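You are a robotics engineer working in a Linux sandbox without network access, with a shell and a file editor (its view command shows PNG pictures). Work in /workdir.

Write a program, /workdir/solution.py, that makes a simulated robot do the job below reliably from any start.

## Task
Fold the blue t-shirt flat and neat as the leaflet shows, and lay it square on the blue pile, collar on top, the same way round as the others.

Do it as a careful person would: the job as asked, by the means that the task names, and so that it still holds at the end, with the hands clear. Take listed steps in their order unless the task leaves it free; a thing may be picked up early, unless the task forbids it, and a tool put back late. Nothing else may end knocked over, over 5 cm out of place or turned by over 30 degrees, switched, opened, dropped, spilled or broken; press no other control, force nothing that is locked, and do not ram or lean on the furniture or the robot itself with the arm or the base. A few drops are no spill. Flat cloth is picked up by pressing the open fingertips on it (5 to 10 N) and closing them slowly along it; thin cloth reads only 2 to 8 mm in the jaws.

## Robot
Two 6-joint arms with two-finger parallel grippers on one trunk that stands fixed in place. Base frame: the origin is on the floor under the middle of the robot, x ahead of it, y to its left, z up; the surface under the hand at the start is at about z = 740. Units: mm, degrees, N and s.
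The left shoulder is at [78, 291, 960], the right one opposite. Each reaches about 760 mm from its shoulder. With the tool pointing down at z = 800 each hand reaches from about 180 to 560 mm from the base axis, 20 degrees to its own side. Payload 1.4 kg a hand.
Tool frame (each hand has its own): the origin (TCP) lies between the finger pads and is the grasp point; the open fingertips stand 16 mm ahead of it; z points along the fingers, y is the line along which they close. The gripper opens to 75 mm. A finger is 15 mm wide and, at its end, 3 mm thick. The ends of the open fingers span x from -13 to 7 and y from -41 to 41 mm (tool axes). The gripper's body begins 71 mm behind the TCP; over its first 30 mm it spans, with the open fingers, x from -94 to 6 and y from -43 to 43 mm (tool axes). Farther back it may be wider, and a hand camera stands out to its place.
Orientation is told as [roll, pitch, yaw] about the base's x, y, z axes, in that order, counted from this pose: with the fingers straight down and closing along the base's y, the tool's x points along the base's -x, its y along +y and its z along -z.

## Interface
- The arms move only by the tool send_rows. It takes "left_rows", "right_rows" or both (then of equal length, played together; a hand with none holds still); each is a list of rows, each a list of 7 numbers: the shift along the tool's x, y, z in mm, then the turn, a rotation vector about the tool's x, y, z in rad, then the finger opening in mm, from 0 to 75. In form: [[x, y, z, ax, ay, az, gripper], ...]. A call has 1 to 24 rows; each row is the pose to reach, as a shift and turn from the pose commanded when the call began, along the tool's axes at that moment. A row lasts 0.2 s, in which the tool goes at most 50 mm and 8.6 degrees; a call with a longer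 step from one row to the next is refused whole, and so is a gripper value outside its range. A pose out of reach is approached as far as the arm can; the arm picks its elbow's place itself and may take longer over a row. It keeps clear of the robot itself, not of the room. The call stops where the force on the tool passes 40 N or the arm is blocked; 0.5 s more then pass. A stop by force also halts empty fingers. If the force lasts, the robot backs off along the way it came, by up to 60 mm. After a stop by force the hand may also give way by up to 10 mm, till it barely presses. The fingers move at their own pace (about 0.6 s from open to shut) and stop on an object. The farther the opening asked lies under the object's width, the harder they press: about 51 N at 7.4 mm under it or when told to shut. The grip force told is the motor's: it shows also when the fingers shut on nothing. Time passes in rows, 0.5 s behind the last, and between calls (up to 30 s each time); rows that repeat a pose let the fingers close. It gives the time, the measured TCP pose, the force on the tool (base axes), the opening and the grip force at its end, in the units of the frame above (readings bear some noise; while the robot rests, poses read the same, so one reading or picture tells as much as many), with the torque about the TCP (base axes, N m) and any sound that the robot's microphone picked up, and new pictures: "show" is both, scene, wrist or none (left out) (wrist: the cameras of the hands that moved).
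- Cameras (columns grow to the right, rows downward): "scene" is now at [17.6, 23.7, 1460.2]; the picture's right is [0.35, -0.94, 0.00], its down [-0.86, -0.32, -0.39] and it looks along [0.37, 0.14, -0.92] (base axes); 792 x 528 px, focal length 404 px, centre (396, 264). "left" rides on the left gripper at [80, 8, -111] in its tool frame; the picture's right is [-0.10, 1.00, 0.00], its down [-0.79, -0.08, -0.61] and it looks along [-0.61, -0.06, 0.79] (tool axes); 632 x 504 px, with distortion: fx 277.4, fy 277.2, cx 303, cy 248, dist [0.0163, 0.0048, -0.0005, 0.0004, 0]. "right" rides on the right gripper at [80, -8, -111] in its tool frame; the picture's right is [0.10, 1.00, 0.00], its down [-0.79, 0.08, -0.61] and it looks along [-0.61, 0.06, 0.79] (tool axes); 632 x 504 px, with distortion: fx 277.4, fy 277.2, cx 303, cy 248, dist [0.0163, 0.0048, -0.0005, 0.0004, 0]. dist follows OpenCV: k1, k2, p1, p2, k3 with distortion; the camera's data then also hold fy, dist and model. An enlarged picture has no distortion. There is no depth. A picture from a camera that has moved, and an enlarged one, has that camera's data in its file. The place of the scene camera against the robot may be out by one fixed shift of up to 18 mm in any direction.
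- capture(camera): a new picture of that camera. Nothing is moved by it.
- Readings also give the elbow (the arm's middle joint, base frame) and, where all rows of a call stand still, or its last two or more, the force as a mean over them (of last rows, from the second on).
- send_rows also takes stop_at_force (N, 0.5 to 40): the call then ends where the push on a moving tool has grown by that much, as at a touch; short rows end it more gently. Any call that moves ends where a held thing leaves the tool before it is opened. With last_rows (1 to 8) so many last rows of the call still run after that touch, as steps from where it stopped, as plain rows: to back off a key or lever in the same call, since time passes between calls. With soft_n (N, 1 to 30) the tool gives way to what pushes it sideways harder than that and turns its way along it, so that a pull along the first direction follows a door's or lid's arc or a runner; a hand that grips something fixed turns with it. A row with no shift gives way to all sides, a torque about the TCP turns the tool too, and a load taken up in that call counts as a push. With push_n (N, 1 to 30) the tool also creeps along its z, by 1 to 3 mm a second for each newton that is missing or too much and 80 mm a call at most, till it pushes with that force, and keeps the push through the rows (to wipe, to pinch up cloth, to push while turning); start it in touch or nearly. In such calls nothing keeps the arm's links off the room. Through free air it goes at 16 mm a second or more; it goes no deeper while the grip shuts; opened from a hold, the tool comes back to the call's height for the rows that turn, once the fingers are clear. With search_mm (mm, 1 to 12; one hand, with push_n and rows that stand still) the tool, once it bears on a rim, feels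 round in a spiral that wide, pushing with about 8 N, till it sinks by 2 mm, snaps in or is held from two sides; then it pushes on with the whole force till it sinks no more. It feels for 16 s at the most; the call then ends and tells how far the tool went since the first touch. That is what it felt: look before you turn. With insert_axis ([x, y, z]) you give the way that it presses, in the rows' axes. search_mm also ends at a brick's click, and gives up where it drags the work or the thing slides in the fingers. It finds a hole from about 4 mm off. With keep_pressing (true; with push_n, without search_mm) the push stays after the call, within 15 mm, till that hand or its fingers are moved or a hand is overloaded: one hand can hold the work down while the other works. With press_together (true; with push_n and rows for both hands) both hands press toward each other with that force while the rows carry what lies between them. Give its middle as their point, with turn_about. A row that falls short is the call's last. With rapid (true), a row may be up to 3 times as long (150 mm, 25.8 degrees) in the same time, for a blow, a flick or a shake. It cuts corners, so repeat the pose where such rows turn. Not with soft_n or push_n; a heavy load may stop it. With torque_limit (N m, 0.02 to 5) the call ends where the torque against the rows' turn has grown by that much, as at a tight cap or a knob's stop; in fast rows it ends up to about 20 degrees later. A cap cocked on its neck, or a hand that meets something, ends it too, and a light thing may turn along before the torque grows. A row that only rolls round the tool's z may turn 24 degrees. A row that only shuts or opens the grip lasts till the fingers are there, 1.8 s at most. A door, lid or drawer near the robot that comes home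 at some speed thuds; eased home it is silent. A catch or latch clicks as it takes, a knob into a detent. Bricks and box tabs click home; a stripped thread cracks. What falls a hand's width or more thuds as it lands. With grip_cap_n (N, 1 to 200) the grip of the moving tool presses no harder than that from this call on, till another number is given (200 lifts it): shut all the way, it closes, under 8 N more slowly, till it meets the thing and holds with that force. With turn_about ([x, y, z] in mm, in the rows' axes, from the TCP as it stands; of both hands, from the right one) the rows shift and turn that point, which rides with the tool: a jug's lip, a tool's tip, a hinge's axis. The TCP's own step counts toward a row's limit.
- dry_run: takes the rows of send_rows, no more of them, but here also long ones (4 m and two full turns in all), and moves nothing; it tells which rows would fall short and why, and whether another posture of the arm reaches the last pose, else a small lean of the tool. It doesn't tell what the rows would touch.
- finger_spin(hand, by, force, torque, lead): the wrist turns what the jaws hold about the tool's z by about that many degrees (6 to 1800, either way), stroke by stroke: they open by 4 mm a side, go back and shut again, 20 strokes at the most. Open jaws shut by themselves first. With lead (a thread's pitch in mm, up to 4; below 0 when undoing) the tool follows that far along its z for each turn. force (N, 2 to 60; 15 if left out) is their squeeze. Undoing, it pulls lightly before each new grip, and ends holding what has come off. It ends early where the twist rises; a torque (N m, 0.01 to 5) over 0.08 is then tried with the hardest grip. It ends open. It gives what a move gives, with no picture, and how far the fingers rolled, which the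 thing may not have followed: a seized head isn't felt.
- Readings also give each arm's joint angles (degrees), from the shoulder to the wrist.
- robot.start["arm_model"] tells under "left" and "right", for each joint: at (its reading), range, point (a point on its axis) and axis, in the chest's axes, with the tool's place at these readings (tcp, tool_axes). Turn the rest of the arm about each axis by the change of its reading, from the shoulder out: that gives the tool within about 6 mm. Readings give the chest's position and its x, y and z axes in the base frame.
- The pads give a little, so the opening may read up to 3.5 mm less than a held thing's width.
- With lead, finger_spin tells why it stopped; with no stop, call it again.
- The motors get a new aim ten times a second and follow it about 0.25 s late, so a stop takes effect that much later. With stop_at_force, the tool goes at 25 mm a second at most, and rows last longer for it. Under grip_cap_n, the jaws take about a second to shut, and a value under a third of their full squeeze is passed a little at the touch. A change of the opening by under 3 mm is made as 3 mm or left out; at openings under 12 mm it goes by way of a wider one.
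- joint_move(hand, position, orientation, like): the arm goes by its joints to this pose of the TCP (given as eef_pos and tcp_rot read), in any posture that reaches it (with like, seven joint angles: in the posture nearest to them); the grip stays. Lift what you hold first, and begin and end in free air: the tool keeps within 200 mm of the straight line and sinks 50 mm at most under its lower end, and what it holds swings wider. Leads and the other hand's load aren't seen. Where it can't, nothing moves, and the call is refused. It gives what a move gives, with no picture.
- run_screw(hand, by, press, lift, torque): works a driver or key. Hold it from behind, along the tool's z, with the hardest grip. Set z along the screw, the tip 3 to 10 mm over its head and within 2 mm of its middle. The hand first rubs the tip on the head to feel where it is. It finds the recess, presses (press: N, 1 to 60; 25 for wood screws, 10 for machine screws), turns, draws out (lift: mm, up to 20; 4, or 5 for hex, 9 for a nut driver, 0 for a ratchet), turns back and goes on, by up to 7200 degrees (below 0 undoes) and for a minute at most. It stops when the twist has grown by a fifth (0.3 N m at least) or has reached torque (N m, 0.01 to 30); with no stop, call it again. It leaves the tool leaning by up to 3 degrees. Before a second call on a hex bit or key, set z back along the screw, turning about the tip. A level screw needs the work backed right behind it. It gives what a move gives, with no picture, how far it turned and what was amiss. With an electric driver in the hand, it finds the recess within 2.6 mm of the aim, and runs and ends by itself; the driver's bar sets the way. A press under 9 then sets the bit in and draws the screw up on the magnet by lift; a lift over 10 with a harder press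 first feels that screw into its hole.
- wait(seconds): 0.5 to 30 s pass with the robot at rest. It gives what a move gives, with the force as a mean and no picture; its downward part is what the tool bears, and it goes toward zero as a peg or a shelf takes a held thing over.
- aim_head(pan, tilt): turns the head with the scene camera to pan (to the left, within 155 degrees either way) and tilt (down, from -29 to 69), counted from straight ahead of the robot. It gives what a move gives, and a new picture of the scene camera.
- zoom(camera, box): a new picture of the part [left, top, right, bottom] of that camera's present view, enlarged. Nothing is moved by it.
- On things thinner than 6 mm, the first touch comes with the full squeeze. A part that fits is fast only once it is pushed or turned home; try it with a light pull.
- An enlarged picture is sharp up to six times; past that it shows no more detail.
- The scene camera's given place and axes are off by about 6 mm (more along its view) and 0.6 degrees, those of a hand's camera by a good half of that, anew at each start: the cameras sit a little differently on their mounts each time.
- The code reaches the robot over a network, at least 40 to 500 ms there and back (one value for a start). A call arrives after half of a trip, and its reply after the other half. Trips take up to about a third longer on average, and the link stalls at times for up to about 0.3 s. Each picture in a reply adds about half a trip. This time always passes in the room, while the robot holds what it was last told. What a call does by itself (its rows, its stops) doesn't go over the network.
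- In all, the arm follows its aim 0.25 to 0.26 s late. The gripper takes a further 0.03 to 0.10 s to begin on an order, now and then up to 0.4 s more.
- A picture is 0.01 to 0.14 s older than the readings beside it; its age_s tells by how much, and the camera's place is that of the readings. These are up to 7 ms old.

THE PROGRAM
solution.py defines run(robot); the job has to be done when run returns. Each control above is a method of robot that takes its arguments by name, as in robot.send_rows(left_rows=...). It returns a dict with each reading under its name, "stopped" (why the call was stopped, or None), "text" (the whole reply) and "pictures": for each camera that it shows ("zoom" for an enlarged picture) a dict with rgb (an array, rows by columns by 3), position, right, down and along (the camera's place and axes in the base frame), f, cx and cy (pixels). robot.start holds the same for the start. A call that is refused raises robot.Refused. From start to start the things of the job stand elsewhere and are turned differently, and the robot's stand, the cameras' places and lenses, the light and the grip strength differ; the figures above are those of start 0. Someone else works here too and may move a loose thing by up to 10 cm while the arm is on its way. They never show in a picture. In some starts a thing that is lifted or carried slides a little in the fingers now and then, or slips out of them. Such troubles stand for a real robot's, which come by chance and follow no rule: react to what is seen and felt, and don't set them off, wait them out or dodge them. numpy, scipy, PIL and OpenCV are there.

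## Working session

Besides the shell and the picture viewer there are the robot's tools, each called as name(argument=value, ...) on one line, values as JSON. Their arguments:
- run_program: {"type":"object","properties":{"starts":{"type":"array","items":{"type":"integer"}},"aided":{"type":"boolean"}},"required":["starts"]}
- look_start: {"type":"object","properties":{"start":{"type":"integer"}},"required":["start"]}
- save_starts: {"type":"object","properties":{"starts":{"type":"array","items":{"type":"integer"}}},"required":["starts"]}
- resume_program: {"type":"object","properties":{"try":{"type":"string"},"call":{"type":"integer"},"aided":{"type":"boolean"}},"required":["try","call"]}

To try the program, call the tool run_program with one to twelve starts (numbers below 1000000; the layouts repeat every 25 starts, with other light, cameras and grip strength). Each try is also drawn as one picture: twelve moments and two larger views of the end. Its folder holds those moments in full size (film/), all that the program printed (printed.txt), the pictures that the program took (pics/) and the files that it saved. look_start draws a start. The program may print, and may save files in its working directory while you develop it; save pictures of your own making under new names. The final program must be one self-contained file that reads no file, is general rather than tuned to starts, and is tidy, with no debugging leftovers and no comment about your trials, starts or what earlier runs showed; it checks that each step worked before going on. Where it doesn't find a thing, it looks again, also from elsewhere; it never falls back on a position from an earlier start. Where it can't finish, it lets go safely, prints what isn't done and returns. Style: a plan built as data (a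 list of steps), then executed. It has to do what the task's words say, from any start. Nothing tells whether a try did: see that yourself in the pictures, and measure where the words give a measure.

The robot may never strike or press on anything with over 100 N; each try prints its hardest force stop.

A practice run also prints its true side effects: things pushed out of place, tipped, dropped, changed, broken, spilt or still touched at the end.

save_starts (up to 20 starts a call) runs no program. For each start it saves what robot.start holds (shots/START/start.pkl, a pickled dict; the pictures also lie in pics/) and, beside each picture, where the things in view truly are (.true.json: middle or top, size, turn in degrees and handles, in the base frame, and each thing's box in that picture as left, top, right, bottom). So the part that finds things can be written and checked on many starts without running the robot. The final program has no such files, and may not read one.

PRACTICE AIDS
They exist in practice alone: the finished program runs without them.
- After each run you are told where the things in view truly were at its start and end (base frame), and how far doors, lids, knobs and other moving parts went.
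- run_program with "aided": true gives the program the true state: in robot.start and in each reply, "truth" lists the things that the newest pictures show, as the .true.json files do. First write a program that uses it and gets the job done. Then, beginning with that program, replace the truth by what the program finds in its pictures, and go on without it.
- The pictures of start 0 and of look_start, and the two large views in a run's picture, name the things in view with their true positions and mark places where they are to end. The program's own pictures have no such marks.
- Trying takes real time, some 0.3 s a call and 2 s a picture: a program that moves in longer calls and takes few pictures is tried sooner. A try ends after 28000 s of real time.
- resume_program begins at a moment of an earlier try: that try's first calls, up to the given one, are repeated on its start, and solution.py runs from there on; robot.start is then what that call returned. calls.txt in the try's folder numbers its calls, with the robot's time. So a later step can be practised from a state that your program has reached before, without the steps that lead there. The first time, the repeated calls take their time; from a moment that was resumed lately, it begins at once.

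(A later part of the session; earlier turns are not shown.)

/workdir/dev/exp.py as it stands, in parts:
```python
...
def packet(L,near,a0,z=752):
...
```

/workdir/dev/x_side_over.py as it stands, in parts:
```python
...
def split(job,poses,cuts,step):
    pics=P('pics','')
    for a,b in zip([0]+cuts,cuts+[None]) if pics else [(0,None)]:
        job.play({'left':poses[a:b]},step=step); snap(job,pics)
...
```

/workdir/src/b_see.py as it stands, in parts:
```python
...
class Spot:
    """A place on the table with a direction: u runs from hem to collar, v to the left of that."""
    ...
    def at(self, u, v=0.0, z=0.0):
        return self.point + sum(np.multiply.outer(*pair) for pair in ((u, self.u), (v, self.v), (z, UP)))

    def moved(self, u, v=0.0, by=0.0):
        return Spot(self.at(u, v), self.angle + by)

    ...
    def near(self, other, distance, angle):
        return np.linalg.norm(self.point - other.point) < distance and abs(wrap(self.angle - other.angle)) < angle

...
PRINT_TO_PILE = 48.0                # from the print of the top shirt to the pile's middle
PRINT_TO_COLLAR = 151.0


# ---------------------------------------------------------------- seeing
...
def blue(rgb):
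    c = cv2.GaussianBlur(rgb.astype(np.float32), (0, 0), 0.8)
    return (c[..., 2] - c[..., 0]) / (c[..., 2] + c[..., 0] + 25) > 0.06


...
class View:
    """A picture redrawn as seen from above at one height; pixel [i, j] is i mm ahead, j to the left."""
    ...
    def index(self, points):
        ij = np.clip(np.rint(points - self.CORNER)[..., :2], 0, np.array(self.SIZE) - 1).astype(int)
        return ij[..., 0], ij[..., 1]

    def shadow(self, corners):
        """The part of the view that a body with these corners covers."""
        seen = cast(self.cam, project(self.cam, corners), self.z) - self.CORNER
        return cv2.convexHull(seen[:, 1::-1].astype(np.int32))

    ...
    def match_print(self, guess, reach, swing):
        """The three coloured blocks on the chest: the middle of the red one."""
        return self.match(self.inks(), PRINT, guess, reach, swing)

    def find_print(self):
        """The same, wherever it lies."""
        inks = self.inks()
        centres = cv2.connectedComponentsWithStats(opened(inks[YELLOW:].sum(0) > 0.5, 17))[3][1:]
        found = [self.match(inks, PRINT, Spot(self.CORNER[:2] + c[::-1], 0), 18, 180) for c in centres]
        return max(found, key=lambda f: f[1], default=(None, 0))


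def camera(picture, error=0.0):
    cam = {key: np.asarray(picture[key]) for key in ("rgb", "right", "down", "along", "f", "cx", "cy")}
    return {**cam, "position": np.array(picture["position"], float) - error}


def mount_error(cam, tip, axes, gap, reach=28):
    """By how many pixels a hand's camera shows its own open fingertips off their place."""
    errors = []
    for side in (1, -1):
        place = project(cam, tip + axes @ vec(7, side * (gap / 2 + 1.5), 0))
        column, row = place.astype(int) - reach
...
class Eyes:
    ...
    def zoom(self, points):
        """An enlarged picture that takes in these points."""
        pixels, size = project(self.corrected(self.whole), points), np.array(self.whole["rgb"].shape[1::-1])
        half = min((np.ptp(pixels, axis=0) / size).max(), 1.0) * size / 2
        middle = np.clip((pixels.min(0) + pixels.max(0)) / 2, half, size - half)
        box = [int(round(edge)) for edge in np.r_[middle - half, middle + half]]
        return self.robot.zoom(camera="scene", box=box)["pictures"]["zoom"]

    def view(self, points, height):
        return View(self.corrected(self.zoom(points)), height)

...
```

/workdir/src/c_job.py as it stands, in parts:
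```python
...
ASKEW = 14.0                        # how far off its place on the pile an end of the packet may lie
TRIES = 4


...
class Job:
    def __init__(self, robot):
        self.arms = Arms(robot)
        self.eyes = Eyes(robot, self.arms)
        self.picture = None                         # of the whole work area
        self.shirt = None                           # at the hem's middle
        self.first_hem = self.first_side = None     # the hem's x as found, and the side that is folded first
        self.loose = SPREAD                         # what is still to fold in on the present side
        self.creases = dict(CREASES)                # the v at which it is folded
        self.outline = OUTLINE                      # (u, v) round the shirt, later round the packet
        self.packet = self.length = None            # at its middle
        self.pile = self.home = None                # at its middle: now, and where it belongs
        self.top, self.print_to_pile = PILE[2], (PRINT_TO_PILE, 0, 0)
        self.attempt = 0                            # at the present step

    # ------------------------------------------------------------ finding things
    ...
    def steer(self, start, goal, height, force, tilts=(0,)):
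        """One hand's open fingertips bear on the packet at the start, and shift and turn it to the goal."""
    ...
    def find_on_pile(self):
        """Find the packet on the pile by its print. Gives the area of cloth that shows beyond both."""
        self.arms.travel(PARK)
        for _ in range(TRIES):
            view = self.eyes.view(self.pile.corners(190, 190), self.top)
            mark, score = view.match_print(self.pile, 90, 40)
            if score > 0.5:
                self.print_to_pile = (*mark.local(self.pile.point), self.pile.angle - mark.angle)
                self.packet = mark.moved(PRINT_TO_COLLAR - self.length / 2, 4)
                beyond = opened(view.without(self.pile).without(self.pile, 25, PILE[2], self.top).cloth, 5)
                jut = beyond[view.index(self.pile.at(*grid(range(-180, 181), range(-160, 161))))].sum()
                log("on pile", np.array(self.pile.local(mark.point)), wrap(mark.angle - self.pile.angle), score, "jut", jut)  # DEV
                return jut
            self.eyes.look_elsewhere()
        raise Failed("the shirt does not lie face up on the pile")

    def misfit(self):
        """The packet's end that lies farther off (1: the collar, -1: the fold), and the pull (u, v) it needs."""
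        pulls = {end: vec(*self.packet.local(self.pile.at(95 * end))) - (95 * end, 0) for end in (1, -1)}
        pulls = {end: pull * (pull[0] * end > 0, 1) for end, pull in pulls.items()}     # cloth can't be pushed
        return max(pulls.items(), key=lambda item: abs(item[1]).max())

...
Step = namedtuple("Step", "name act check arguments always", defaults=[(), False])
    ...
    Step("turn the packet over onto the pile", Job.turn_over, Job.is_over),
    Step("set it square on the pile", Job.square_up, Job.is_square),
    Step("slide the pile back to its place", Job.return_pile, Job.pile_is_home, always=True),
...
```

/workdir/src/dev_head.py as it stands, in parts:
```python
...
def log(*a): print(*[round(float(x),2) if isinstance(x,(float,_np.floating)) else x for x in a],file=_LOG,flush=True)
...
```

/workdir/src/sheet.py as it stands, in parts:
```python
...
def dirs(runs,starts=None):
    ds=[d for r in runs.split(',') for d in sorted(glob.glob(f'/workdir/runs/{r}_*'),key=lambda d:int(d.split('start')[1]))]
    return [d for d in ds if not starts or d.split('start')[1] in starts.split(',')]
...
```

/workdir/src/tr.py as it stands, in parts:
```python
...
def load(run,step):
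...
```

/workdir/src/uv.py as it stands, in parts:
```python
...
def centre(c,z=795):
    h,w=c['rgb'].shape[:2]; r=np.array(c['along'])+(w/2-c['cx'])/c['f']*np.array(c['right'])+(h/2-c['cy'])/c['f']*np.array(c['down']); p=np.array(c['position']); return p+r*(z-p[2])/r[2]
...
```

View /workdir/pics/m.png

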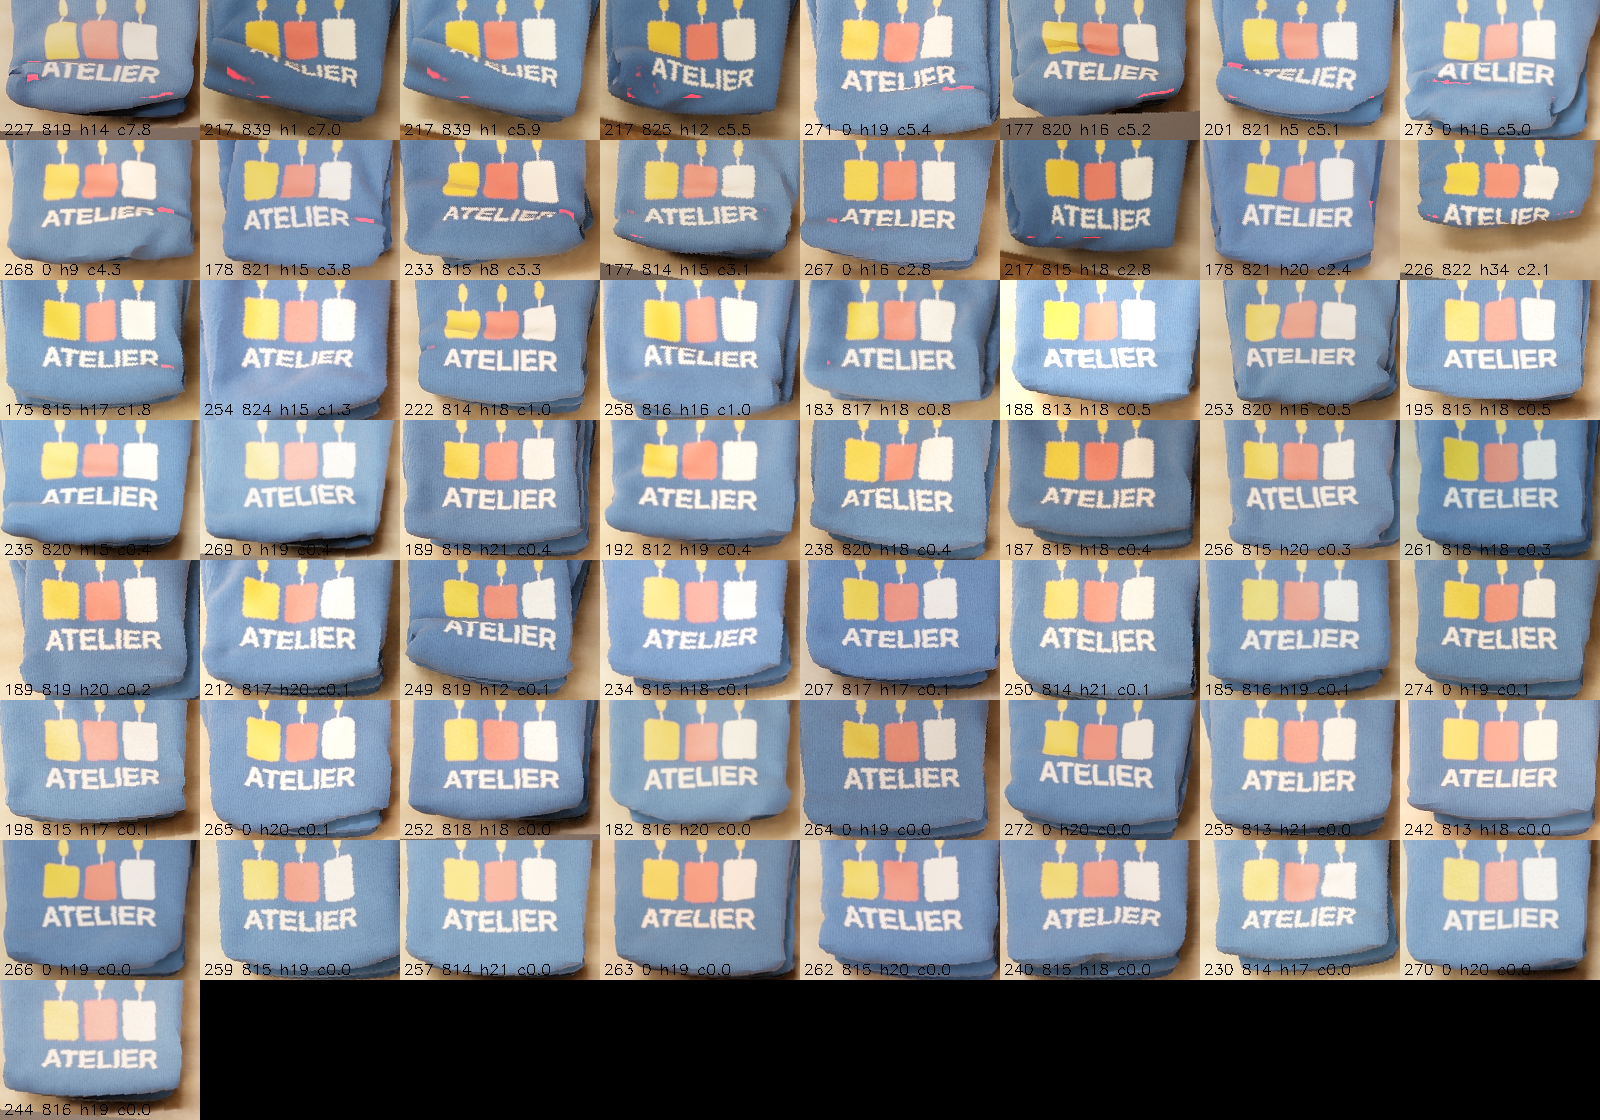

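```bash
cd /workdir; grep -v "^>" runs/060_start217/log.txt | cut -c1-170 | head -70; grep "^packet" runs/0*_start217/log.txt; cat src/mk.py; cat src/fake.py
```

```text
STEP 10 set it square on the pile call 130 t 225.6 layout 17 {'TR': [(32, 28, 5), (32, 28, 8)]} error [ -7.6   8.8 -11. ]
zoom call 131 set it square on the pile
  TRUTH c [361.0, 185.0, 794.0] own [[441.0, 264.0, 790.0], [480.0, 155.0, 790.0], [407.0, 240.0, 792.0], [380.0, 137.0, 794.0]] top 839.0 neck [469.0, 208.0, 785.0] corn
on pile [-54.5  -6.1] 13.42 0.84 jut 0
twirl left -0.0 first 10.0 tilt 0 way [-27.3  -6.3   0. ] room 15.0
  t=228.7 l aim [299.4 173.2 884. ] err [-1.2 -0.9  0.2] ori [10. -0.  0.] F [-0.9, -0.8, -0.3] gap 74.7
  t=229.7 l aim [299.4 173.2 824. ] err [-0.8 -1.  -0.8] ori [10. -0. -0.] F [0.2, 0.4, 0.7] gap 74.7
  t=230.6 l aim [299.4 173.2 822. ] err [-1.1 -0.9 -1.2] ori [10. -0.  0.] F [-0.3, -0.6, 0.0] gap 74.7
  t=231.4 l aim [299.4 173.2 820. ] err [-1.4 -0.1 -1. ] ori [10. -0.  0.] F [0.1, -0.6, 0.6] gap 74.7
  t=232.3 l aim [299.4 173.2 818. ] err [-1.3 -0.2 -0.6] ori [10. -1. -0.] F [-0.7, 0.7, -1.0] gap 74.7
  t=233.1 l aim [299.4 173.2 816. ] err [-1.4 -0.3 -0.4] ori [10. -1. -0.] F [-0.9, -0.2, 0.2] gap 74.7
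  t=234.0 l aim [299.4 173.2 814. ] err [-1.9  0.2 -1.2] ori [10. -1. -0.] F [-0.5, 0.2, 0.2] gap 74.7
  t=234.8 l aim [299.4 173.2 812. ] err [-1.7  0.1 -1.5] ori [10. -1. -0.] F [0.7, 0.1, 0.7] gap 74.7
  t=235.7 l aim [299.4 173.2 810. ] err [-2.   0.2 -0.9] ori [10. -1. -0.] F [0.3, -0.9, 1.7] gap 74.7
  t=236.6 l aim [299.4 173.2 808. ] err [-2.3  0.3 -1.1] ori [10. -1. -0.] F [-0.8, 0.4, 0.9] gap 74.7
  t=237.4 l aim [299.4 173.2 806. ] err [-2.1  0.5 -1.3] ori [10. -1.  0.] F [0.4, -0.7, 0.4] gap 74.7
  t=238.3 l aim [299.4 173.2 804. ] err [-2.2  0.4 -1.1] ori [10. -1.  0.] F [0.6, -0.2, 1.0] gap 74.7
  t=239.2 l aim [299.4 173.2 802. ] err [-2.2 -0.4 -1.1] ori [10. -1.  0.] F [0.2, 0.6, 1.6] gap 74.7
  t=240.0 l aim [299.4 173.2 800. ] err [-2.   0.1 -0.4] ori [10. -1.  0.] F [-0.1, 0.3, 0.0] gap 74.7
  t=240.9 l aim [299.4 173.2 798. ] err [-2.1  0.2 -0.6] ori [10. -1. -0.] F [-0.3, -0.1, 0.5] gap 74.7
  t=241.7 l aim [299.4 173.2 796. ] err [-2.2  0.2 -0.7] ori [10. -1. -0.] F [0.1, -0.3, 2.3] gap 74.7
  t=242.6 l aim [299.4 173.2 794. ] err [-2.   0.6 -0.2] ori [10. -1.  0.] F [-0.4, 0.7, 2.3] gap 74.7
  t=243.4 l aim [299.4 173.2 792. ] err [-2.1  0.2  0.1] ori [10. -1.  0.] F [0.2, 0.0, 5.0] gap 74.7
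  t=244.3 l aim [299.4 173.2 791. ] err [-2.3  0.6  0.3] ori [10. -1.  0.] F [0.4, 0.1, 6.2] gap 74.7
  t=245.9 l aim [272.1 166.9 791. ] err [11.   0.2 -0.6] ori [10.  2. -0.] F [4.0, 0.3, 8.2] gap 74.7
course left [0. 0. 0.] room 68
  t=247.4 l aim [272.1 166.9 861. ] err [-1.7  2.1 -1.6] ori [10. -0.  0.] F [1.0, -0.4, 0.2] gap 74.7
  t=250.1 l aim [130. 520. 965.] err [-0.2 -0.9 -0.4] ori [60. -0.  0.] F [-1.0, -0.6, -1.0] gap 74.7
zoom call 154 set it square on the pile
  TRUTH c [358.0, 185.0, 792.0] own [[440.0, 263.0, 790.0], [479.0, 154.0, 789.0], [406.0, 239.0, 792.0], [377.0, 136.0, 795.0]] top 825.0 neck [467.0, 206.0, 784.0] corn
on pile [-62.7  -9.3] 13.16 0.82 jut 0
twirl left -0.0 first 10.0 tilt 0 way [-27.3  -6.1   0. ] room 15.0
  t=253.2 l aim [291.2 170.2 884. ] err [-1.1  1.4  0.2] ori [10. -0. -0.] F [-0.5, -0.4, -0.6] gap 74.7
  t=254.2 l aim [291.2 170.2 824. ] err [-1.9  0.7  0.6] ori [10. -0. -0.] F [-1.0, -0.1, 1.1] gap 74.7
  t=255.1 l aim [291.2 170.2 822. ] err [-1.9  0.2  0.5] ori [10. -0. -0.] F [-0.2, 0.1, 1.1] gap 74.7
  t=255.9 l aim [291.2 170.2 820. ] err [-2.   0.3  0. ] ori [10. -0. -0.] F [-0.5, 0.2, 0.4] gap 74.7
  t=256.8 l aim [291.2 170.2 818. ] err [-2.1  0.1 -0.3] ori [10. -0. -0.] F [0.2, -0.2, -0.2] gap 74.7
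  t=257.7 l aim [291.2 170.2 816. ] err [-1.9  0.1 -0.8] ori [10. -0. -0.] F [-0.1, 0.5, 0.5] gap 74.7
  t=258.6 l aim [291.2 170.2 814. ] err [-1.9 -0.  -0.5] ori [10. -0. -0.] F [-0.3, 0.4, 0.9] gap 74.7
  t=259.4 l aim [291.2 170.2 812. ] err [-1.9 -0.1 -1.2] ori [10. -0. -0.] F [-0.2, 0.3, 0.2] gap 74.7
  t=260.3 l aim [291.2 170.2 810. ] err [-1.4  0.2 -0.6] ori [10. -0. -0.] F [0.3, -0.4, -0.1] gap 74.7
  t=261.1 l aim [291.2 170.2 808. ] err [-1.8 -0.  -1. ] ori [10. -0. -0.] F [-0.5, 0.5, 0.3] gap 74.7
  t=262.0 l aim [291.2 170.2 806. ] err [-1.8  0.2 -1. ] ori [10. -0. -0.] F [-0.3, -0.4, -0.4] gap 74.7
  t=262.8 l aim [291.2 170.2 804. ] err [-1.7  0.4 -1.2] ori [10. -0. -0.] F [-0.4, -0.2, 0.9] gap 74.7
  t=263.7 l aim [291.2 170.2 802. ] err [-2.1  0.3 -0.4] ori [10. -0. -0.] F [-0.4, -0.1, 1.2] gap 74.7
  t=264.5 l aim [291.2 170.2 800. ] err [-1.5 -0.1 -0.9] ori [10. -0. -0.] F [-2.3, 0.2, 0.2] gap 74.7
  t=265.4 l aim [291.2 170.2 798. ] err [-2.  -0.1  0. ] ori [10. -0. -0.] F [-0.5, -0.4, 1.1] gap 74.7
  t=266.2 l aim [291.2 170.2 796. ] err [-1.7 -0.2 -0.9] ori [10. -0. -0.] F [0.1, 0.4, 1.1] gap 74.7
  t=267.1 l aim [291.2 170.2 794. ] err [-1.9 -0.  -0.2] ori [10. -0. -0.] F [1.0, 0.7, 1.6] gap 74.7
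  t=267.9 l aim [291.2 170.2 792. ] err [-1.9  0.2 -0.2] ori [10. -0. -0.] F [0.1, 0.2, 3.6] gap 74.7
  t=268.8 l aim [291.2 170.2 790. ] err [-2.1  0.3  0.7] ori [10. -0.  0.] F [0.1, -0.1, 5.8] gap 74.7
  t=269.7 l aim [291.2 170.2 788. ] err [-2.5 -0.2  1.5] ori [10. -0. -0.] F [1.4, 0.7, 10.1] gap 74.7
  t=271.4 l aim [263.9 164.  788. ] err [15.4  0.2  0.6] ori [10.  3. -0.] F [5.3, 4.7, 14.1] gap 74.7
course left [0. 0. 0.] room 65
  t=272.8 l aim [263.9 164.  858. ] err [-1.4  1.3 -2.6] ori [10. -0.  0.] F [-1.2, 0.7, -0.5] gap 74.7
  t=275.5 l aim [130. 520. 965.] err [ 1.1 -0.5 -0.5] ori [60. -0.  0.] F [-0.1, 0.8, -0.5] gap 74.7
zoom call 178 set it square on the pile
  TRUTH c [354.0, 183.0, 792.0] own [[439.0, 260.0, 790.0], [477.0, 151.0, 788.0], [403.0, 237.0, 791.0], [374.0, 134.0, 795.0]] top 815.0 neck [463.0, 202.0, 783.0] corn
on pile [-68.9 -12.6] 11.6 0.84 jut 0
runs/047_start217/log.txt:packet Spot((442.3,-12.6),-3.4) length 204.0 [182. 180. 180. 181. 182. 182. 181. 180. 178. 178. 176.]
runs/047_start217/log.txt:packet Spot((339.9,-79.7),169.2) length 213.0 [177. 178. 178. 180. 180. 182. 180. 179. 179. 177. 180.]
"""mk.py [final] | [STOP=n] [COMMON={..}] [VARIANTS={..}] [R=run_dir:step,...]"""
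import sys,re,os
os.chdir('/workdir/src')
body=''.join(open(f).read() for f in('a_core.py','b_see.py','c_job.py'))
if sys.argv[1:2]==['final']:
    body=''.join(l for l in body.splitlines(True) if '# DEV' not in l)
    assert not re.search(r'\bP\("',body)
    body=re.sub(r'\n{4,}','\n\n\n',body)
    open(sys.argv[2] if len(sys.argv)>2 else '../solution.py','w').write(body); sys.exit()
o=dict(STOP='99',COMMON='{}',VARIANTS='{}',R=''); o.update(a.split('=',1) for a in sys.argv[1:])
S={}
for r in filter(None,o['R'].split(',')):
    d,step=r.split(':'); d='/workdir/runs/'+d
    i,call,blob=[l.split() for l in open(d+'/states.txt') if l.split()[0]==step][0]
    t=[float(l.split()[1]) for l in open(d+'/calls.txt') if l.split()[0]==call][0]; S[t]=blob; print('resume',d,'call',call,'t',t)
open('../solution.py','w').write(open('dev_head.py').read()+f"STOP={o['STOP']}\nCOMMON={o['COMMON']}\nVARIANTS={o['VARIANTS']}\nSTATES={S}\n"+body+open('x_dev.py').read())
import sys,os,time,pickle,numpy as np
sys.path.insert(0,'/workdir/dev'); import importlib.util
sp=importlib.util.spec_from_file_location('f0','/workdir/dev/fake.py'); f0=importlib.util.module_from_spec(sp); sp.loader.exec_module(f0)
os.makedirs('/tmp/fk',exist_ok=True)
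ANG=[5.4,-0.1,0.2,-0.1,-0.7,2.2,-0.9,-1.1,0.1,-0.1,3.6,-0.1,-0.1,-0.3,-0.1,-1.4,0.1,-2.2,1.5,-0.9,-0.5,0.1,0.1,1.4,-1.9]
def one(k):
    os.makedirs(f'/tmp/fk/{k}',exist_ok=True); os.chdir(f'/tmp/fk/{k}')
    G={'print':lambda *a,**k:print(*a,**k) if 'file' in k or 'Could' in a[0] else None}; exec(compile(open('/workdir/solution.py').read(),'solution.py','exec'),G)
    J,Spot,Eyes=G['Job'],G['Spot'],G['Eyes']; l=G['LAYOUTS'][k]; PARK=G['PARK']
    class V:
        cam={'position':np.array([20,20,1460.])}; z=742
        def __init__(s,*a): pass
        def match_outline(s,o,g,*a): return g,1
        def reach(s,st,d): return np.full(len(st),63.)
        def without(s,p): return s
    def locate(s):
        s.shirt=Spot(l[:2],ANG[k]); s.set_pile(Spot(l[2:4],l[4])); s.length=222; s.first_hem=l[0]; s.first_side=-1 if l[1]>0 else 1; fr=G['turn'](np.array([0,1.,0]),30); s.arms.obstacles['leaflet']=(s.shirt.at(414,395)+fr@[50,0,150],fr,np.array([50,300,160.])); return True
    Eyes.look_elsewhere=lambda s,*a:setattr(s,"whole",f.start["pictures"]["scene"]); J.locate=locate; G['View']=V; Eyes.zoom=lambda s,p:s.whole; Eyes.view=lambda s,*a:V(); Eyes.fingertip_error=lambda s,*a:np.zeros(3)
    def ok(s,*a):
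        s.arms.travel(PARK); s.outline=np.array([[445.,0]]); return True
    def sidein(s,*a):
        s.shirt=s.shirt.moved(-10); return ok(s)
    def over(s):
        s.top=66; s.packet=s.pile.moved(10,10,5*(-1)**(k%2)); s.set_pile(s.pile); return ok(s)
    for n in 'corner_is_clear hem_is_clear hem_is_up is_turned find_pile is_square'.split(): setattr(J,n,ok)
    J.side_is_in=sidein; J.is_over=over; J.pile_moved=lambda s:False
    J.sight=lambda s,h,g,*a:g
    G['PLAN'][:]=[st._replace(act=getattr(J,st.act.__name__),check=getattr(J,st.check.__name__)) for st in G['PLAN']]
    if os.environ.get('SKIP'):
        def skip(s,*a): s.packet=Spot((435,np.clip(l[1],-40,40)),0)
        for i in range(2,7): G['PLAN'][i]=G['PLAN'][i]._replace(act=skip)
    f=f0.Fake(k,G); t=time.time(); G['run'](f)
    rooms={}; step=None
    for ln in open('log.txt'):
        if ln.startswith('STEP'): step=ln.split()[1]
        if ' room ' in ln and not ln.startswith('STEP'):
            r=float(ln.split()[-1])
            if r<0: rooms[step+ln.split()[0]]=min(rooms.get(step+ln.split()[0],0),r)
        if ln.startswith('travel lack') and float(ln.split()[2])>0: rooms[step+'travel']=-float(ln.split()[2])
    return f'{k} t {round(f.t)} cpu {round(time.time()-t)} { {a:b for a,b in f.bad.items() if a[1]>30 or b<-7} } {rooms}'
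if __name__=='__main__':
    from multiprocessing import Pool
    with Pool(2) as p:
        for r in p.imap(one,[int(a) for a in sys.argv[1:]] or range(25)): print(r,flush=True)
```

```bash
cd /workdir; cp -r src src_bak9; cd src; python3 - <<'E'
def rep(f,a,b):
    s=open(f).read(); assert s.count(a)==1,(f,a,s.count(a)); open(f,'w').write(s.replace(a,b))
rep('b_see.py','''        return max(found, key=lambda f: f[1], default=(None, 0))
''','''        return max(found, key=lambda f: f[1], default=(None, 0))

    def ridge(self, mark):
        """Signs of a ridge at the lettering under the print: what it hides of the letters' height, and its shadow."""
        area = self.index(mark.at(*np.meshgrid(np.arange(-58, -21), np.arange(-73, 74))))
        ink = ~self.blue[area]
        height = min((ink[i:i + 18].sum(0) > 1).sum() for i in range(15, 114, 14))
        plain = cv2.erode(self.blue.astype(np.float32), np.ones((7, 7)))
        level = np.log(self.rgb[..., 2] + 10.0) * plain
        wide, narrow = (cv2.GaussianBlur(level, (0, 0), s) / (cv2.GaussianBlur(plain, (0, 0), s) + 1e-3)
                        for s in (4, 1.5))
        return LETTERS - height + (np.maximum(wide - narrow - 0.012, 0) * plain)[area].sum()
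''')
rep('b_see.py','''PRINT_TO_COLLAR = 151.0
''','''PRINT_TO_COLLAR = 151.0
PRINT_TO_LETTERS, LETTERS = 34.0, 20.0      # the lettering lies below the print; its height
''')
rep('c_job.py','''TRIES = 4
''','''RIDGE = 6.0                         # the most signs of a ridge that smooth cloth shows
TRIES = 4
''')
rep('c_job.py','''        self.attempt = 0                            # at the present step
''','''        self.ridge = 0.0                            # signs of one on the packet, once it lies on the pile
        self.attempt = 0                            # at the present step
''')
rep('c_job.py','''                self.packet = mark.moved(PRINT_TO_COLLAR - self.length / 2, 4)
''','''                self.packet, self.ridge = mark.moved(PRINT_TO_COLLAR - self.length / 2, 4), view.ridge(mark)
''')
rep('c_job.py','''    def misfit(self):
''','''    def smooth(self):
        """Where the pinch has left a ridge, stroke it out toward the fold."""
        log("ridge", self.ridge)  # DEV
        if self.ridge > RIDGE:
            start = self.packet.moved(self.length / 2 - PRINT_TO_COLLAR - PRINT_TO_LETTERS)
            self.steer(start, start.moved(-30), self.top - 8, min(5.5 + 2 * self.attempt, 8), (0, 15, 30))

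    def is_smooth(self):
        self.find_on_pile()
        return self.ridge < RIDGE + 2 + 5 * self.attempt

    def misfit(self):
''')
rep('c_job.py','''    Step("set it square on the pile"''','''    Step("stroke its fold smooth", Job.smooth, Job.is_smooth),
    Step("set it square on the pile"''')
rep('fake.py','find_pile is_square','find_pile is_smooth is_square')
rep('fake.py','s.top=66;','s.top=66; s.ridge=9;')
E
python3 mk.py final /tmp/v2.py; python3 chk.py /tmp/v2.py; cat > rg2.py <<'E'
from sheet import *
import time
exec(open('uv.py').read().split("s=float")[0].split("import json")[1])
G={}; exec(open('/tmp/v2.py').read(),G); View,Spot=G['View'],G['Spot']
S=[]
for d in dirs('046,047,051,058,060'):
    L=open(d+'/log.txt').read().split('\n'); fs=sorted(glob.glob(d+'/pics/*zoom.png')); i=len(fs)-sum(l.startswith('zoom call') for l in L)-1; top_=None; n=0
    for l in L:
        if l.startswith('zoom call'): i+=1
        if 'TRUTH c' in l: top_=float(l.split(' top ')[1].split()[0])
        if l.startswith('on pile') and (n==0 or '060' in d): S.append((d[-3:],fs[i],top_)); n+=1
for d in dirs('059'):
    fs=sorted(glob.glob(d+'/pics/*zoom.png'))[-9:]; near=[f for f in fs if centre(load(f))[1]<215][-2:]; S.append((d[-3:],max(near[::-1],key=lambda f:load(f)['f']),0))
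out=[]
for k,f,t in S:
    c=load(f); c={a:np.asarray(b) for a,b in c.items()}; v=View(c,66); g=centre(c,806); m,s=v.match_print(Spot(g,0),110,40); t0=time.time()
    out.append((round(float(v.ridge(m)),1),k,t)); dt=time.time()-t0
print(sorted(out)[::-1],dt)
E
python3 rg2.py; python3 mk.py; SKIP=1 timeout 300 python3 fake.py 0 1 7 8 11 19
```

```text
unused globals ['run']
Failed unused methods []
Missed unused methods []
Arms unused methods []
Spot unused methods []
View unused methods []
Eyes unused methods []
Grip unused methods []
Job unused methods []
[(27.8, '217', 839.0), (26.5, '217', 839.0), (21.3, '201', 821.0), (15.4, '268', 0), (14.2, '233', 815.0), (13.7, '217', 825.0), (12.9, '227', 819.0), (11.2, '177', 820.0), (8.8, '178', 821.0), (8.5, '177', 814.0), (8.1, '273', 0), (7.7, '217', 815.0), (7.1, '249', 819.0), (6.9, '267', 0), (6.6, '271', 0), (6.4, '254', 824.0), (5.4, '235', 820.0), (5.2, '258', 816.0), (4.8, '175', 815.0), (4.6, '253', 820.0), (3.1, '207', 817.0), (3.1, '198', 815.0), (3.0, '230', 814.0), (3.0, '222', 814.0), (2.8, '183', 817.0), (2.5, '188', 813.0), (2.4, '238', 820.0), (2.4, '195', 815.0), (2.3, '187', 815.0), (2.2, '261', 818.0), (2.1, '234', 815.0), (2.0, '252', 818.0), (2.0, '242', 813.0), (2.0, '240', 815.0), (1.6, '178', 821.0), (1.4, '269', 0), (1.4, '192', 812.0), (1.1, '274', 0), (1.1, '264', 0), (1.1, '185', 816.0), (1.0, '266', 0), (1.0, '263', 0), (1.0, '259', 815.0), (1.0, '244', 816.0), (0.3, '256', 815.0), (0.2, '212', 817.0), (0.0, '270', 0), (0.0, '265', 0), (0.0, '262', 815.0), (0.0, '182', 816.0), (-0.6, '189', 818.0), (-0.8, '189', 819.0), (-1.0, '272', 0), (-1.0, '257', 814.0), (-1.0, '255', 813.0), (-1.0, '250', 814.0), (-9.0, '226', 822.0)] 0.036590576171875
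0 t 201 cpu 2 {} {}
1 t 233 cpu 2 {} {}
7 t 198 cpu 2 {} {}
8 t 243 cpu 2 {} {'9abreast': -1.0}
11 t 197 cpu 2 {} {}
19 t 243 cpu 2 {} {}
```

```bash
cd /workdir/src; python3 mk.py final; cp ../solution.py ../final_v2.py; awk 'length>120' ../solution.py | wc -l; grep -c "log(\|DEV" ../solution.py; diff ../final_v1.py ../final_v2.py
```

```text
0
2
381a382
> PRINT_TO_LETTERS, LETTERS = 34.0, 20.0      # the lettering lies below the print; its height
535a537,547
>     def ridge(self, mark):
>         """Signs of a ridge at the lettering under the print: what it hides of the letters' height, and its shadow."""
>         area = self.index(mark.at(*np.meshgrid(np.arange(-58, -21), np.arange(-73, 74))))
>         ink = ~self.blue[area]
>         height = min((ink[i:i + 18].sum(0) > 1).sum() for i in range(15, 114, 14))
>         plain = cv2.erode(self.blue.astype(np.float32), np.ones((7, 7)))
>         level = np.log(self.rgb[..., 2] + 10.0) * plain
>         wide, narrow = (cv2.GaussianBlur(level, (0, 0), s) / (cv2.GaussianBlur(plain, (0, 0), s) + 1e-3)
>                         for s in (4, 1.5))
>         return LETTERS - height + (np.maximum(wide - narrow - 0.012, 0) * plain)[area].sum()
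> 
610a623
> RIDGE = 6.0                         # the most signs of a ridge that smooth cloth shows
662a676
>         self.ridge = 0.0                            # signs of one on the packet, once it lies on the pile
1168c1182
<                 self.packet = mark.moved(PRINT_TO_COLLAR - self.length / 2, 4)
---
>                 self.packet, self.ridge = mark.moved(PRINT_TO_COLLAR - self.length / 2, 4), view.ridge(mark)
1174a1189,1198
>     def smooth(self):
>         """Where the pinch has left a ridge, stroke it out toward the fold."""
>         if self.ridge > RIDGE:
>             start = self.packet.moved(self.length / 2 - PRINT_TO_COLLAR - PRINT_TO_LETTERS)
>             self.steer(start, start.moved(-30), self.top - 8, min(5.5 + 2 * self.attempt, 8), (0, 15, 30))
> 
>     def is_smooth(self):
>         self.find_on_pile()
>         return self.ridge < RIDGE + 2 + 5 * self.attempt
> 
1231a1256
>     Step("stroke its fold smooth", Job.smooth, Job.is_smooth),
```

run_program(starts=[275,276,277,278,279,280,281,282,283,284,285,286])

```text
start 275: the program ran to its end; ended at 242 s after 149 calls; force stops 0; side effects: none; picture: runs/061_start275/film.png
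truly, at the start (base frame, mm): blue t-shirt middle [484.0, 55.0, 742.0], its own corners (two of the hem, then the upper outer ends) [[269.0, -133.0, 742.0], [238.0, 199.0, 741.0], [575.0, 316.0, 743.0], [622.0, -186.0, 743.0]], the middle of its top edge [686.0, 73.0, 742.0], 100% lying open; folded blue t-shirt middle [532.0, 446.0, 771.0], turned -89.0 degrees; folded blue t-shirt middle [542.0, 450.0, 750.0], turned -92.0 degrees
truly, at the end (base frame, mm): blue t-shirt middle [529.0, 437.0, 794.0], its own corners (two of the hem, then the upper outer ends) [[625.0, 516.0, 789.0], [617.0, 394.0, 788.0], [588.0, 474.0, 800.0], [584.0, 416.0, 804.0]], the middle of its top edge [637.0, 447.0, 783.0], 29% lying open; red pillar candle middle [337.0, 670.0, 771.0], turned 90.0 degrees; candle socket middle [337.0, 755.0, 748.0], turned 90.0 degrees; top frame middle [452.0, 710.0, 746.0], turned -90.0 degrees
The shirt is folded and lies on the pile.

start 276: the program ran to its end; ended at 452 s after 276 calls; force stops 0; side effects: none; picture: runs/061_start276/film.png
truly, at the start (base frame, mm): blue t-shirt middle [428.0, 0.0, 742.0], its own corners (two of the hem, then the upper outer ends) [[197.0, -166.0, 742.0], [196.0, 167.0, 742.0], [543.0, 253.0, 743.0], [543.0, -252.0, 743.0]], the middle of its top edge [631.0, 0.0, 742.0], 100% lying open; folded blue t-shirt middle [331.0, 367.0, 771.0], turned -70.0 degrees; folded blue t-shirt middle [340.0, 376.0, 750.0], turned -72.0 degrees; leaflet middle [730.0, 313.0, 873.0], turned -89.0 degrees
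truly, at the end (base frame, mm): blue t-shirt middle [328.0, 351.0, 793.0], its own corners (two of the hem, then the upper outer ends) [[371.0, 448.0, 786.0], [455.0, 316.0, 787.0], [351.0, 425.0, 797.0], [383.0, 340.0, 791.0]], the middle of its top edge [429.0, 413.0, 783.0], 30% lying open; red pillar candle middle [237.0, 620.0, 771.0], turned 90.0 degrees; candle socket middle [237.0, 705.0, 748.0], turned 90.0 degrees; folded blue t-shirt middle [329.0, 357.0, 771.0], turned -64.0 degrees; top frame middle [352.0, 660.0, 746.0], turned -90.0 degrees; folded blue t-shirt middle [340.0, 352.0, 750.0], turned -67.0 degrees; lantern base middle [357.0, 830.0, 752.0], turned -90.0 degrees
The shirt is folded and lies on the pile.

start 277: the program ran to its end; ended at 369 s after 174 calls; force stops 0; side effects: none; picture: runs/061_start277/film.png
truly, at the start (base frame, mm): blue t-shirt middle [406.0, 14.0, 742.0], its own corners (two of the hem, then the upper outer ends) [[175.0, -153.0, 742.0], [174.0, 180.0, 742.0], [519.0, 267.0, 743.0], [522.0, -238.0, 743.0]], the middle of its top edge [609.0, 15.0, 742.0], 100% lying open; folded blue t-shirt middle [356.0, 450.0, 771.0], turned -111.0 degrees; folded blue t-shirt middle [366.0, 453.0, 750.0], turned -114.0 degrees
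truly, at the end (base frame, mm): blue t-shirt middle [351.0, 432.0, 795.0], its own corners (two of the hem, then the upper outer ends) [[454.0, 439.0, 783.0], [427.0, 358.0, 794.0], [412.0, 426.0, 796.0], [346.0, 374.0, 796.0]], the middle of its top edge [469.0, 410.0, 783.0], 29% lying open; red pillar candle middle [237.0, 620.0, 771.0], turned 90.0 degrees; candle socket middle [237.0, 705.0, 748.0], turned 90.0 degrees; folded blue t-shirt middle [363.0, 434.0, 771.0], turned -111.0 degrees; folded blue t-shirt middle [370.0, 431.0, 750.0], turned -112.0 degrees; top frame middle [352.0, 660.0, 746.0], turned -90.0 degrees; lantern base middle [357.0, 830.0, 752.0], turned -90.0 degrees; lantern roof middle [497.0, 660.0, 772.0], turned -90.0 degrees
The shirt is folded and lies on the pile.

start 278: the program ran to its end; ended at 509 s after 291 calls; force stops 0; side effects: none; picture: runs/061_start278/film.png
truly, at the start (base frame, mm): blue t-shirt middle [428.0, 0.0, 742.0], its own corners (two of the hem, then the upper outer ends) [[197.0, -167.0, 742.0], [197.0, 166.0, 742.0], [543.0, 252.0, 743.0], [543.0, -252.0, 743.0]], the middle of its top edge [631.0, 0.0, 742.0], 100% lying open; folded blue t-shirt middle [373.0, 442.0, 771.0], turned -115.0 degrees; folded blue t-shirt middle [382.0, 446.0, 750.0], turned -117.0 degrees; leaflet middle [737.0, 323.0, 873.0], turned -91.0 degrees
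truly, at the end (base frame, mm): blue t-shirt middle [358.0, 439.0, 794.0], its own corners (two of the hem, then the upper outer ends) [[452.0, 509.0, 760.0], [418.0, 398.0, 791.0], [418.0, 472.0, 792.0], [373.0, 379.0, 795.0]], the middle of its top edge [480.0, 417.0, 783.0], 30% lying open; red pillar candle middle [237.0, 620.0, 771.0], turned 90.0 degrees; candle socket middle [237.0, 705.0, 748.0], turned 90.0 degrees; folded blue t-shirt middle [372.0, 430.0, 771.0], turned -101.0 degrees; top frame middle [352.0, 660.0, 746.0], turned -90.0 degrees; folded blue t-shirt middle [380.0, 424.0, 750.0], turned -102.0 degrees; lantern base middle [357.0, 830.0, 752.0], turned -90.0 degrees; lantern roof middle [497.0, 660.0, 772.0], turned -90.0 degrees
The shirt is folded and lies on the pile.

start 279: the program ran to its end; ended at 275 s after 153 calls; force stops 0; side effects: none; picture: runs/061_start279/film.png
truly, at the start (base frame, mm): blue t-shirt middle [447.0, -140.0, 742.0], its own corners (two of the hem, then the upper outer ends) [[214.0, -304.0, 742.0], [218.0, 29.0, 742.0], [565.0, 111.0, 743.0], [559.0, -394.0, 743.0]], the middle of its top edge [650.0, -143.0, 742.0], 100% lying open; folded blue t-shirt middle [464.0, 295.0, 771.0], turned -117.0 degrees; folded blue t-shirt middle [473.0, 299.0, 750.0], turned -120.0 degrees
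truly, at the end (base frame, mm): blue t-shirt middle [441.0, 302.0, 793.0], its own corners (two of the hem, then the upper outer ends) [[541.0, 342.0, 788.0], [510.0, 215.0, 786.0], [492.0, 331.0, 792.0], [484.0, 251.0, 787.0]], the middle of its top edge [550.0, 255.0, 783.0], 30% lying open; red pillar candle middle [287.0, 520.0, 771.0], turned 90.0 degrees; candle socket middle [287.0, 605.0, 748.0], turned 90.0 degrees; top frame middle [402.0, 560.0, 746.0], turned -90.0 degrees; lantern base middle [407.0, 730.0, 752.0], turned -90.0 degrees; folded blue t-shirt middle [451.0, 302.0, 771.0], turned -109.0 degrees; folded blue t-shirt middle [463.0, 298.0, 750.0], turned -113.0 degrees
The shirt is folded and lies on the pile.

start 280: the program ran to its end; ended at 244 s after 144 calls; force stops 0; side effects: none; picture: runs/061_start280/film.png
truly, at the start (base frame, mm): blue t-shirt middle [450.0, -70.0, 742.0], its own corners (two of the hem, then the upper outer ends) [[225.0, -245.0, 742.0], [213.0, 88.0, 742.0], [556.0, 187.0, 743.0], [574.0, -318.0, 743.0]], the middle of its top edge [653.0, -62.0, 742.0], 100% lying open; folded blue t-shirt middle [427.0, 356.0, 771.0], turned -106.0 degrees; folded blue t-shirt middle [436.0, 356.0, 750.0], turned -108.0 degrees
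truly, at the end (base frame, mm): blue t-shirt middle [423.0, 342.0, 794.0], its own corners (two of the hem, then the upper outer ends) [[516.0, 356.0, 791.0], [493.0, 274.0, 793.0], [486.0, 357.0, 806.0], [462.0, 283.0, 795.0]], the middle of its top edge [536.0, 311.0, 782.0], 30% lying open; red pillar candle middle [287.0, 570.0, 771.0], turned 90.0 degrees; candle socket middle [287.0, 655.0, 748.0], turned 90.0 degrees; top frame middle [402.0, 610.0, 746.0], turned -90.0 degrees; folded blue t-shirt middle [427.0, 344.0, 771.0], turned -102.0 degrees; folded blue t-shirt middle [435.0, 336.0, 750.0], turned -103.0 degrees; lantern base middle [407.0, 780.0, 752.0], turned -90.0 degrees
The shirt is folded and lies on the pile.

start 281: the program ran to its end; ended at 280 s after 178 calls; force stops 0; side effects: none; picture: runs/061_start281/film.png
truly, at the start (base frame, mm): blue t-shirt middle [409.0, -27.0, 742.0], its own corners (two of the hem, then the upper outer ends) [[175.0, -190.0, 742.0], [180.0, 143.0, 742.0], [527.0, 224.0, 743.0], [520.0, -281.0, 743.0]], the middle of its top edge [612.0, -30.0, 742.0], 100% lying open; folded blue t-shirt middle [387.0, 432.0, 771.0], turned -80.0 degrees; folded blue t-shirt middle [398.0, 444.0, 750.0], turned -83.0 degrees; leaflet middle [711.0, 377.0, 873.0], turned -93.0 degrees
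truly, at the end (base frame, mm): blue t-shirt middle [368.0, 429.0, 794.0], its own corners (two of the hem, then the upper outer ends) [[443.0, 493.0, 791.0], [459.0, 409.0, 798.0], [398.0, 497.0, 801.0], [429.0, 376.0, 798.0]], the middle of its top edge [484.0, 459.0, 783.0], 28% lying open; red pillar candle middle [237.0, 620.0, 771.0], turned 90.0 degrees; candle socket middle [237.0, 705.0, 748.0], turned 90.0 degrees; folded blue t-shirt middle [381.0, 420.0, 771.0], turned -76.0 degrees; top frame middle [352.0, 660.0, 746.0], turned -90.0 degrees; folded blue t-shirt middle [392.0, 425.0, 750.0], turned -77.0 degrees; lantern base middle [357.0, 830.0, 752.0], turned -90.0 degrees; lantern roof middle [497.0, 660.0, 772.0], turned -90.0 degrees
The shirt is folded and lies on the pile.

start 282: the program ran to its end; ended at 330 s after 168 calls; force stops 0; side effects: none; picture: runs/061_start282/film.png
truly, at the start (base frame, mm): blue t-shirt middle [401.0, 57.0, 742.0], its own corners (two of the hem, then the upper outer ends) [[166.0, -105.0, 742.0], [173.0, 228.0, 742.0], [521.0, 307.0, 743.0], [510.0, -198.0, 743.0]], the middle of its top edge [604.0, 53.0, 742.0], 100% lying open; folded blue t-shirt middle [353.0, 452.0, 771.0], turned -89.0 degrees; folded blue t-shirt middle [363.0, 455.0, 750.0], turned -92.0 degrees; leaflet middle [732.0, 392.0, 873.0], turned -86.0 degrees
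truly, at the end (base frame, mm): blue t-shirt middle [340.0, 455.0, 798.0], its own corners (two of the hem, then the upper outer ends) [[407.0, 528.0, 796.0], [439.0, 381.0, 784.0], [373.0, 501.0, 804.0], [370.0, 403.0, 810.0]], the middle of its top edge [456.0, 465.0, 783.0], 28% lying open; red pillar candle middle [237.0, 670.0, 771.0], turned 90.0 degrees; folded blue t-shirt middle [356.0, 448.0, 771.0], turned -87.0 degrees; folded blue t-shirt middle [367.0, 451.0, 750.0], turned -87.0 degrees; candle socket middle [237.0, 755.0, 748.0], turned 90.0 degrees; top frame middle [352.0, 710.0, 746.0], turned -90.0 degrees
The shirt is folded and lies on the pile.

start 283: the program ran to its end; ended at 433 s after 218 calls; force stops 0; side effects: none; picture: runs/061_start283/film.png
truly, at the start (base frame, mm): blue t-shirt middle [528.0, 50.0, 742.0], its own corners (two of the hem, then the upper outer ends) [[297.0, -116.0, 742.0], [296.0, 217.0, 742.0], [643.0, 303.0, 743.0], [643.0, -202.0, 743.0]], the middle of its top edge [731.0, 50.0, 742.0], 100% lying open
truly, at the end (base frame, mm): blue t-shirt middle [529.0, 461.0, 794.0], its own corners (two of the hem, then the upper outer ends) [[596.0, 545.0, 784.0], [635.0, 421.0, 789.0], [568.0, 496.0, 786.0], [574.0, 447.0, 792.0]], the middle of its top edge [645.0, 495.0, 783.0], 30% lying open; red pillar candle middle [337.0, 670.0, 771.0], turned 90.0 degrees; candle socket middle [337.0, 755.0, 748.0], turned 90.0 degrees; top frame middle [452.0, 710.0, 746.0], turned -90.0 degrees
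The shirt is folded and lies on the pile.

start 284: the program ran to its end; ended at 320 s after 200 calls; force stops 0; side effects: none; picture: runs/061_start284/film.png
truly, at the start (base frame, mm): blue t-shirt middle [409.0, -26.0, 742.0], its own corners (two of the hem, then the upper outer ends) [[177.0, -192.0, 742.0], [178.0, 141.0, 742.0], [525.0, 226.0, 743.0], [523.0, -278.0, 743.0]], the middle of its top edge [612.0, -26.0, 742.0], 100% lying open; folded blue t-shirt middle [427.0, 434.0, 771.0], turned -67.0 degrees; folded blue t-shirt middle [435.0, 441.0, 750.0], turned -70.0 degrees
truly, at the end (base frame, mm): blue t-shirt middle [418.0, 432.0, 792.0], its own corners (two of the hem, then the upper outer ends) [[481.0, 539.0, 786.0], [530.0, 413.0, 785.0], [450.0, 480.0, 791.0], [474.0, 421.0, 789.0]], the middle of its top edge [527.0, 476.0, 783.0], 31% lying open; red pillar candle middle [237.0, 620.0, 771.0], turned 90.0 degrees; candle socket middle [237.0, 705.0, 748.0], turned 90.0 degrees; top frame middle [352.0, 660.0, 746.0], turned -90.0 degrees; folded blue t-shirt middle [429.0, 429.0, 771.0], turned -69.0 degrees; folded blue t-shirt middle [440.0, 431.0, 750.0], turned -70.0 degrees
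The shirt is folded and lies on the pile.

start 285: the program ran to its end; ended at 247 s after 151 calls; force stops 0; side effects: none; picture: runs/061_start285/film.png
truly, at the start (base frame, mm): blue t-shirt middle [431.0, -143.0, 742.0], its own corners (two of the hem, then the upper outer ends) [[210.0, -323.0, 742.0], [190.0, 9.0, 741.0], [530.0, 116.0, 743.0], [562.0, -387.0, 743.0]], the middle of its top edge [633.0, -130.0, 742.0], 100% lying open; folded blue t-shirt middle [385.0, 347.0, 771.0], turned -103.0 degrees; folded blue t-shirt middle [395.0, 346.0, 750.0], turned -106.0 degrees
truly, at the end (base frame, mm): blue t-shirt middle [383.0, 331.0, 794.0], its own corners (two of the hem, then the upper outer ends) [[467.0, 372.0, 790.0], [452.0, 231.0, 789.0], [437.0, 346.0, 795.0], [425.0, 287.0, 791.0]], the middle of its top edge [501.0, 303.0, 781.0], 30% lying open; red pillar candle middle [287.0, 520.0, 771.0], turned 90.0 degrees; candle socket middle [287.0, 605.0, 748.0], turned 90.0 degrees; top frame middle [402.0, 560.0, 746.0], turned -90.0 degrees; folded blue t-shirt middle [388.0, 333.0, 771.0], turned -99.0 degrees; folded blue t-shirt middle [398.0, 324.0, 750.0], turned -100.0 degrees; lantern base middle [407.0, 730.0, 752.0], turned -90.0 degrees
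The shirt is folded and lies on the pile.

start 286: the program ran to its end; ended at 327 s after 227 calls; force stops 0; side effects: none; picture: runs/061_start286/film.png
truly, at the start (base frame, mm): blue t-shirt middle [428.0, 0.0, 742.0], its own corners (two of the hem, then the upper outer ends) [[197.0, -166.0, 742.0], [196.0, 167.0, 742.0], [543.0, 253.0, 743.0], [543.0, -252.0, 743.0]], the middle of its top edge [631.0, 0.0, 742.0], 100% lying open; folded blue t-shirt middle [345.0, 402.0, 771.0], turned -78.0 degrees; folded blue t-shirt middle [355.0, 414.0, 750.0], turned -80.0 degrees; leaflet middle [725.0, 355.0, 873.0], turned -90.0 degrees
truly, at the end (base frame, mm): blue t-shirt middle [325.0, 390.0, 796.0], its own corners (two of the hem, then the upper outer ends) [[376.0, 464.0, 788.0], [422.0, 360.0, 788.0], [373.0, 437.0, 800.0], [387.0, 376.0, 791.0]], the middle of its top edge [443.0, 421.0, 783.0], 30% lying open; red pillar candle middle [237.0, 620.0, 771.0], turned 90.0 degrees; candle socket middle [237.0, 705.0, 748.0], turned 90.0 degrees; folded blue t-shirt middle [341.0, 391.0, 771.0], turned -73.0 degrees; folded blue t-shirt middle [352.0, 394.0, 750.0], turned -75.0 degrees; top frame middle [352.0, 660.0, 746.0], turned -90.0 degrees; lantern base middle [357.0, 830.0, 752.0], turned -90.0 degrees
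The shirt is folded and lies on the pile.
```

```bash
cd /workdir/src; python3 uv.py 061 "" 0.95
```

```text
(no output)
```

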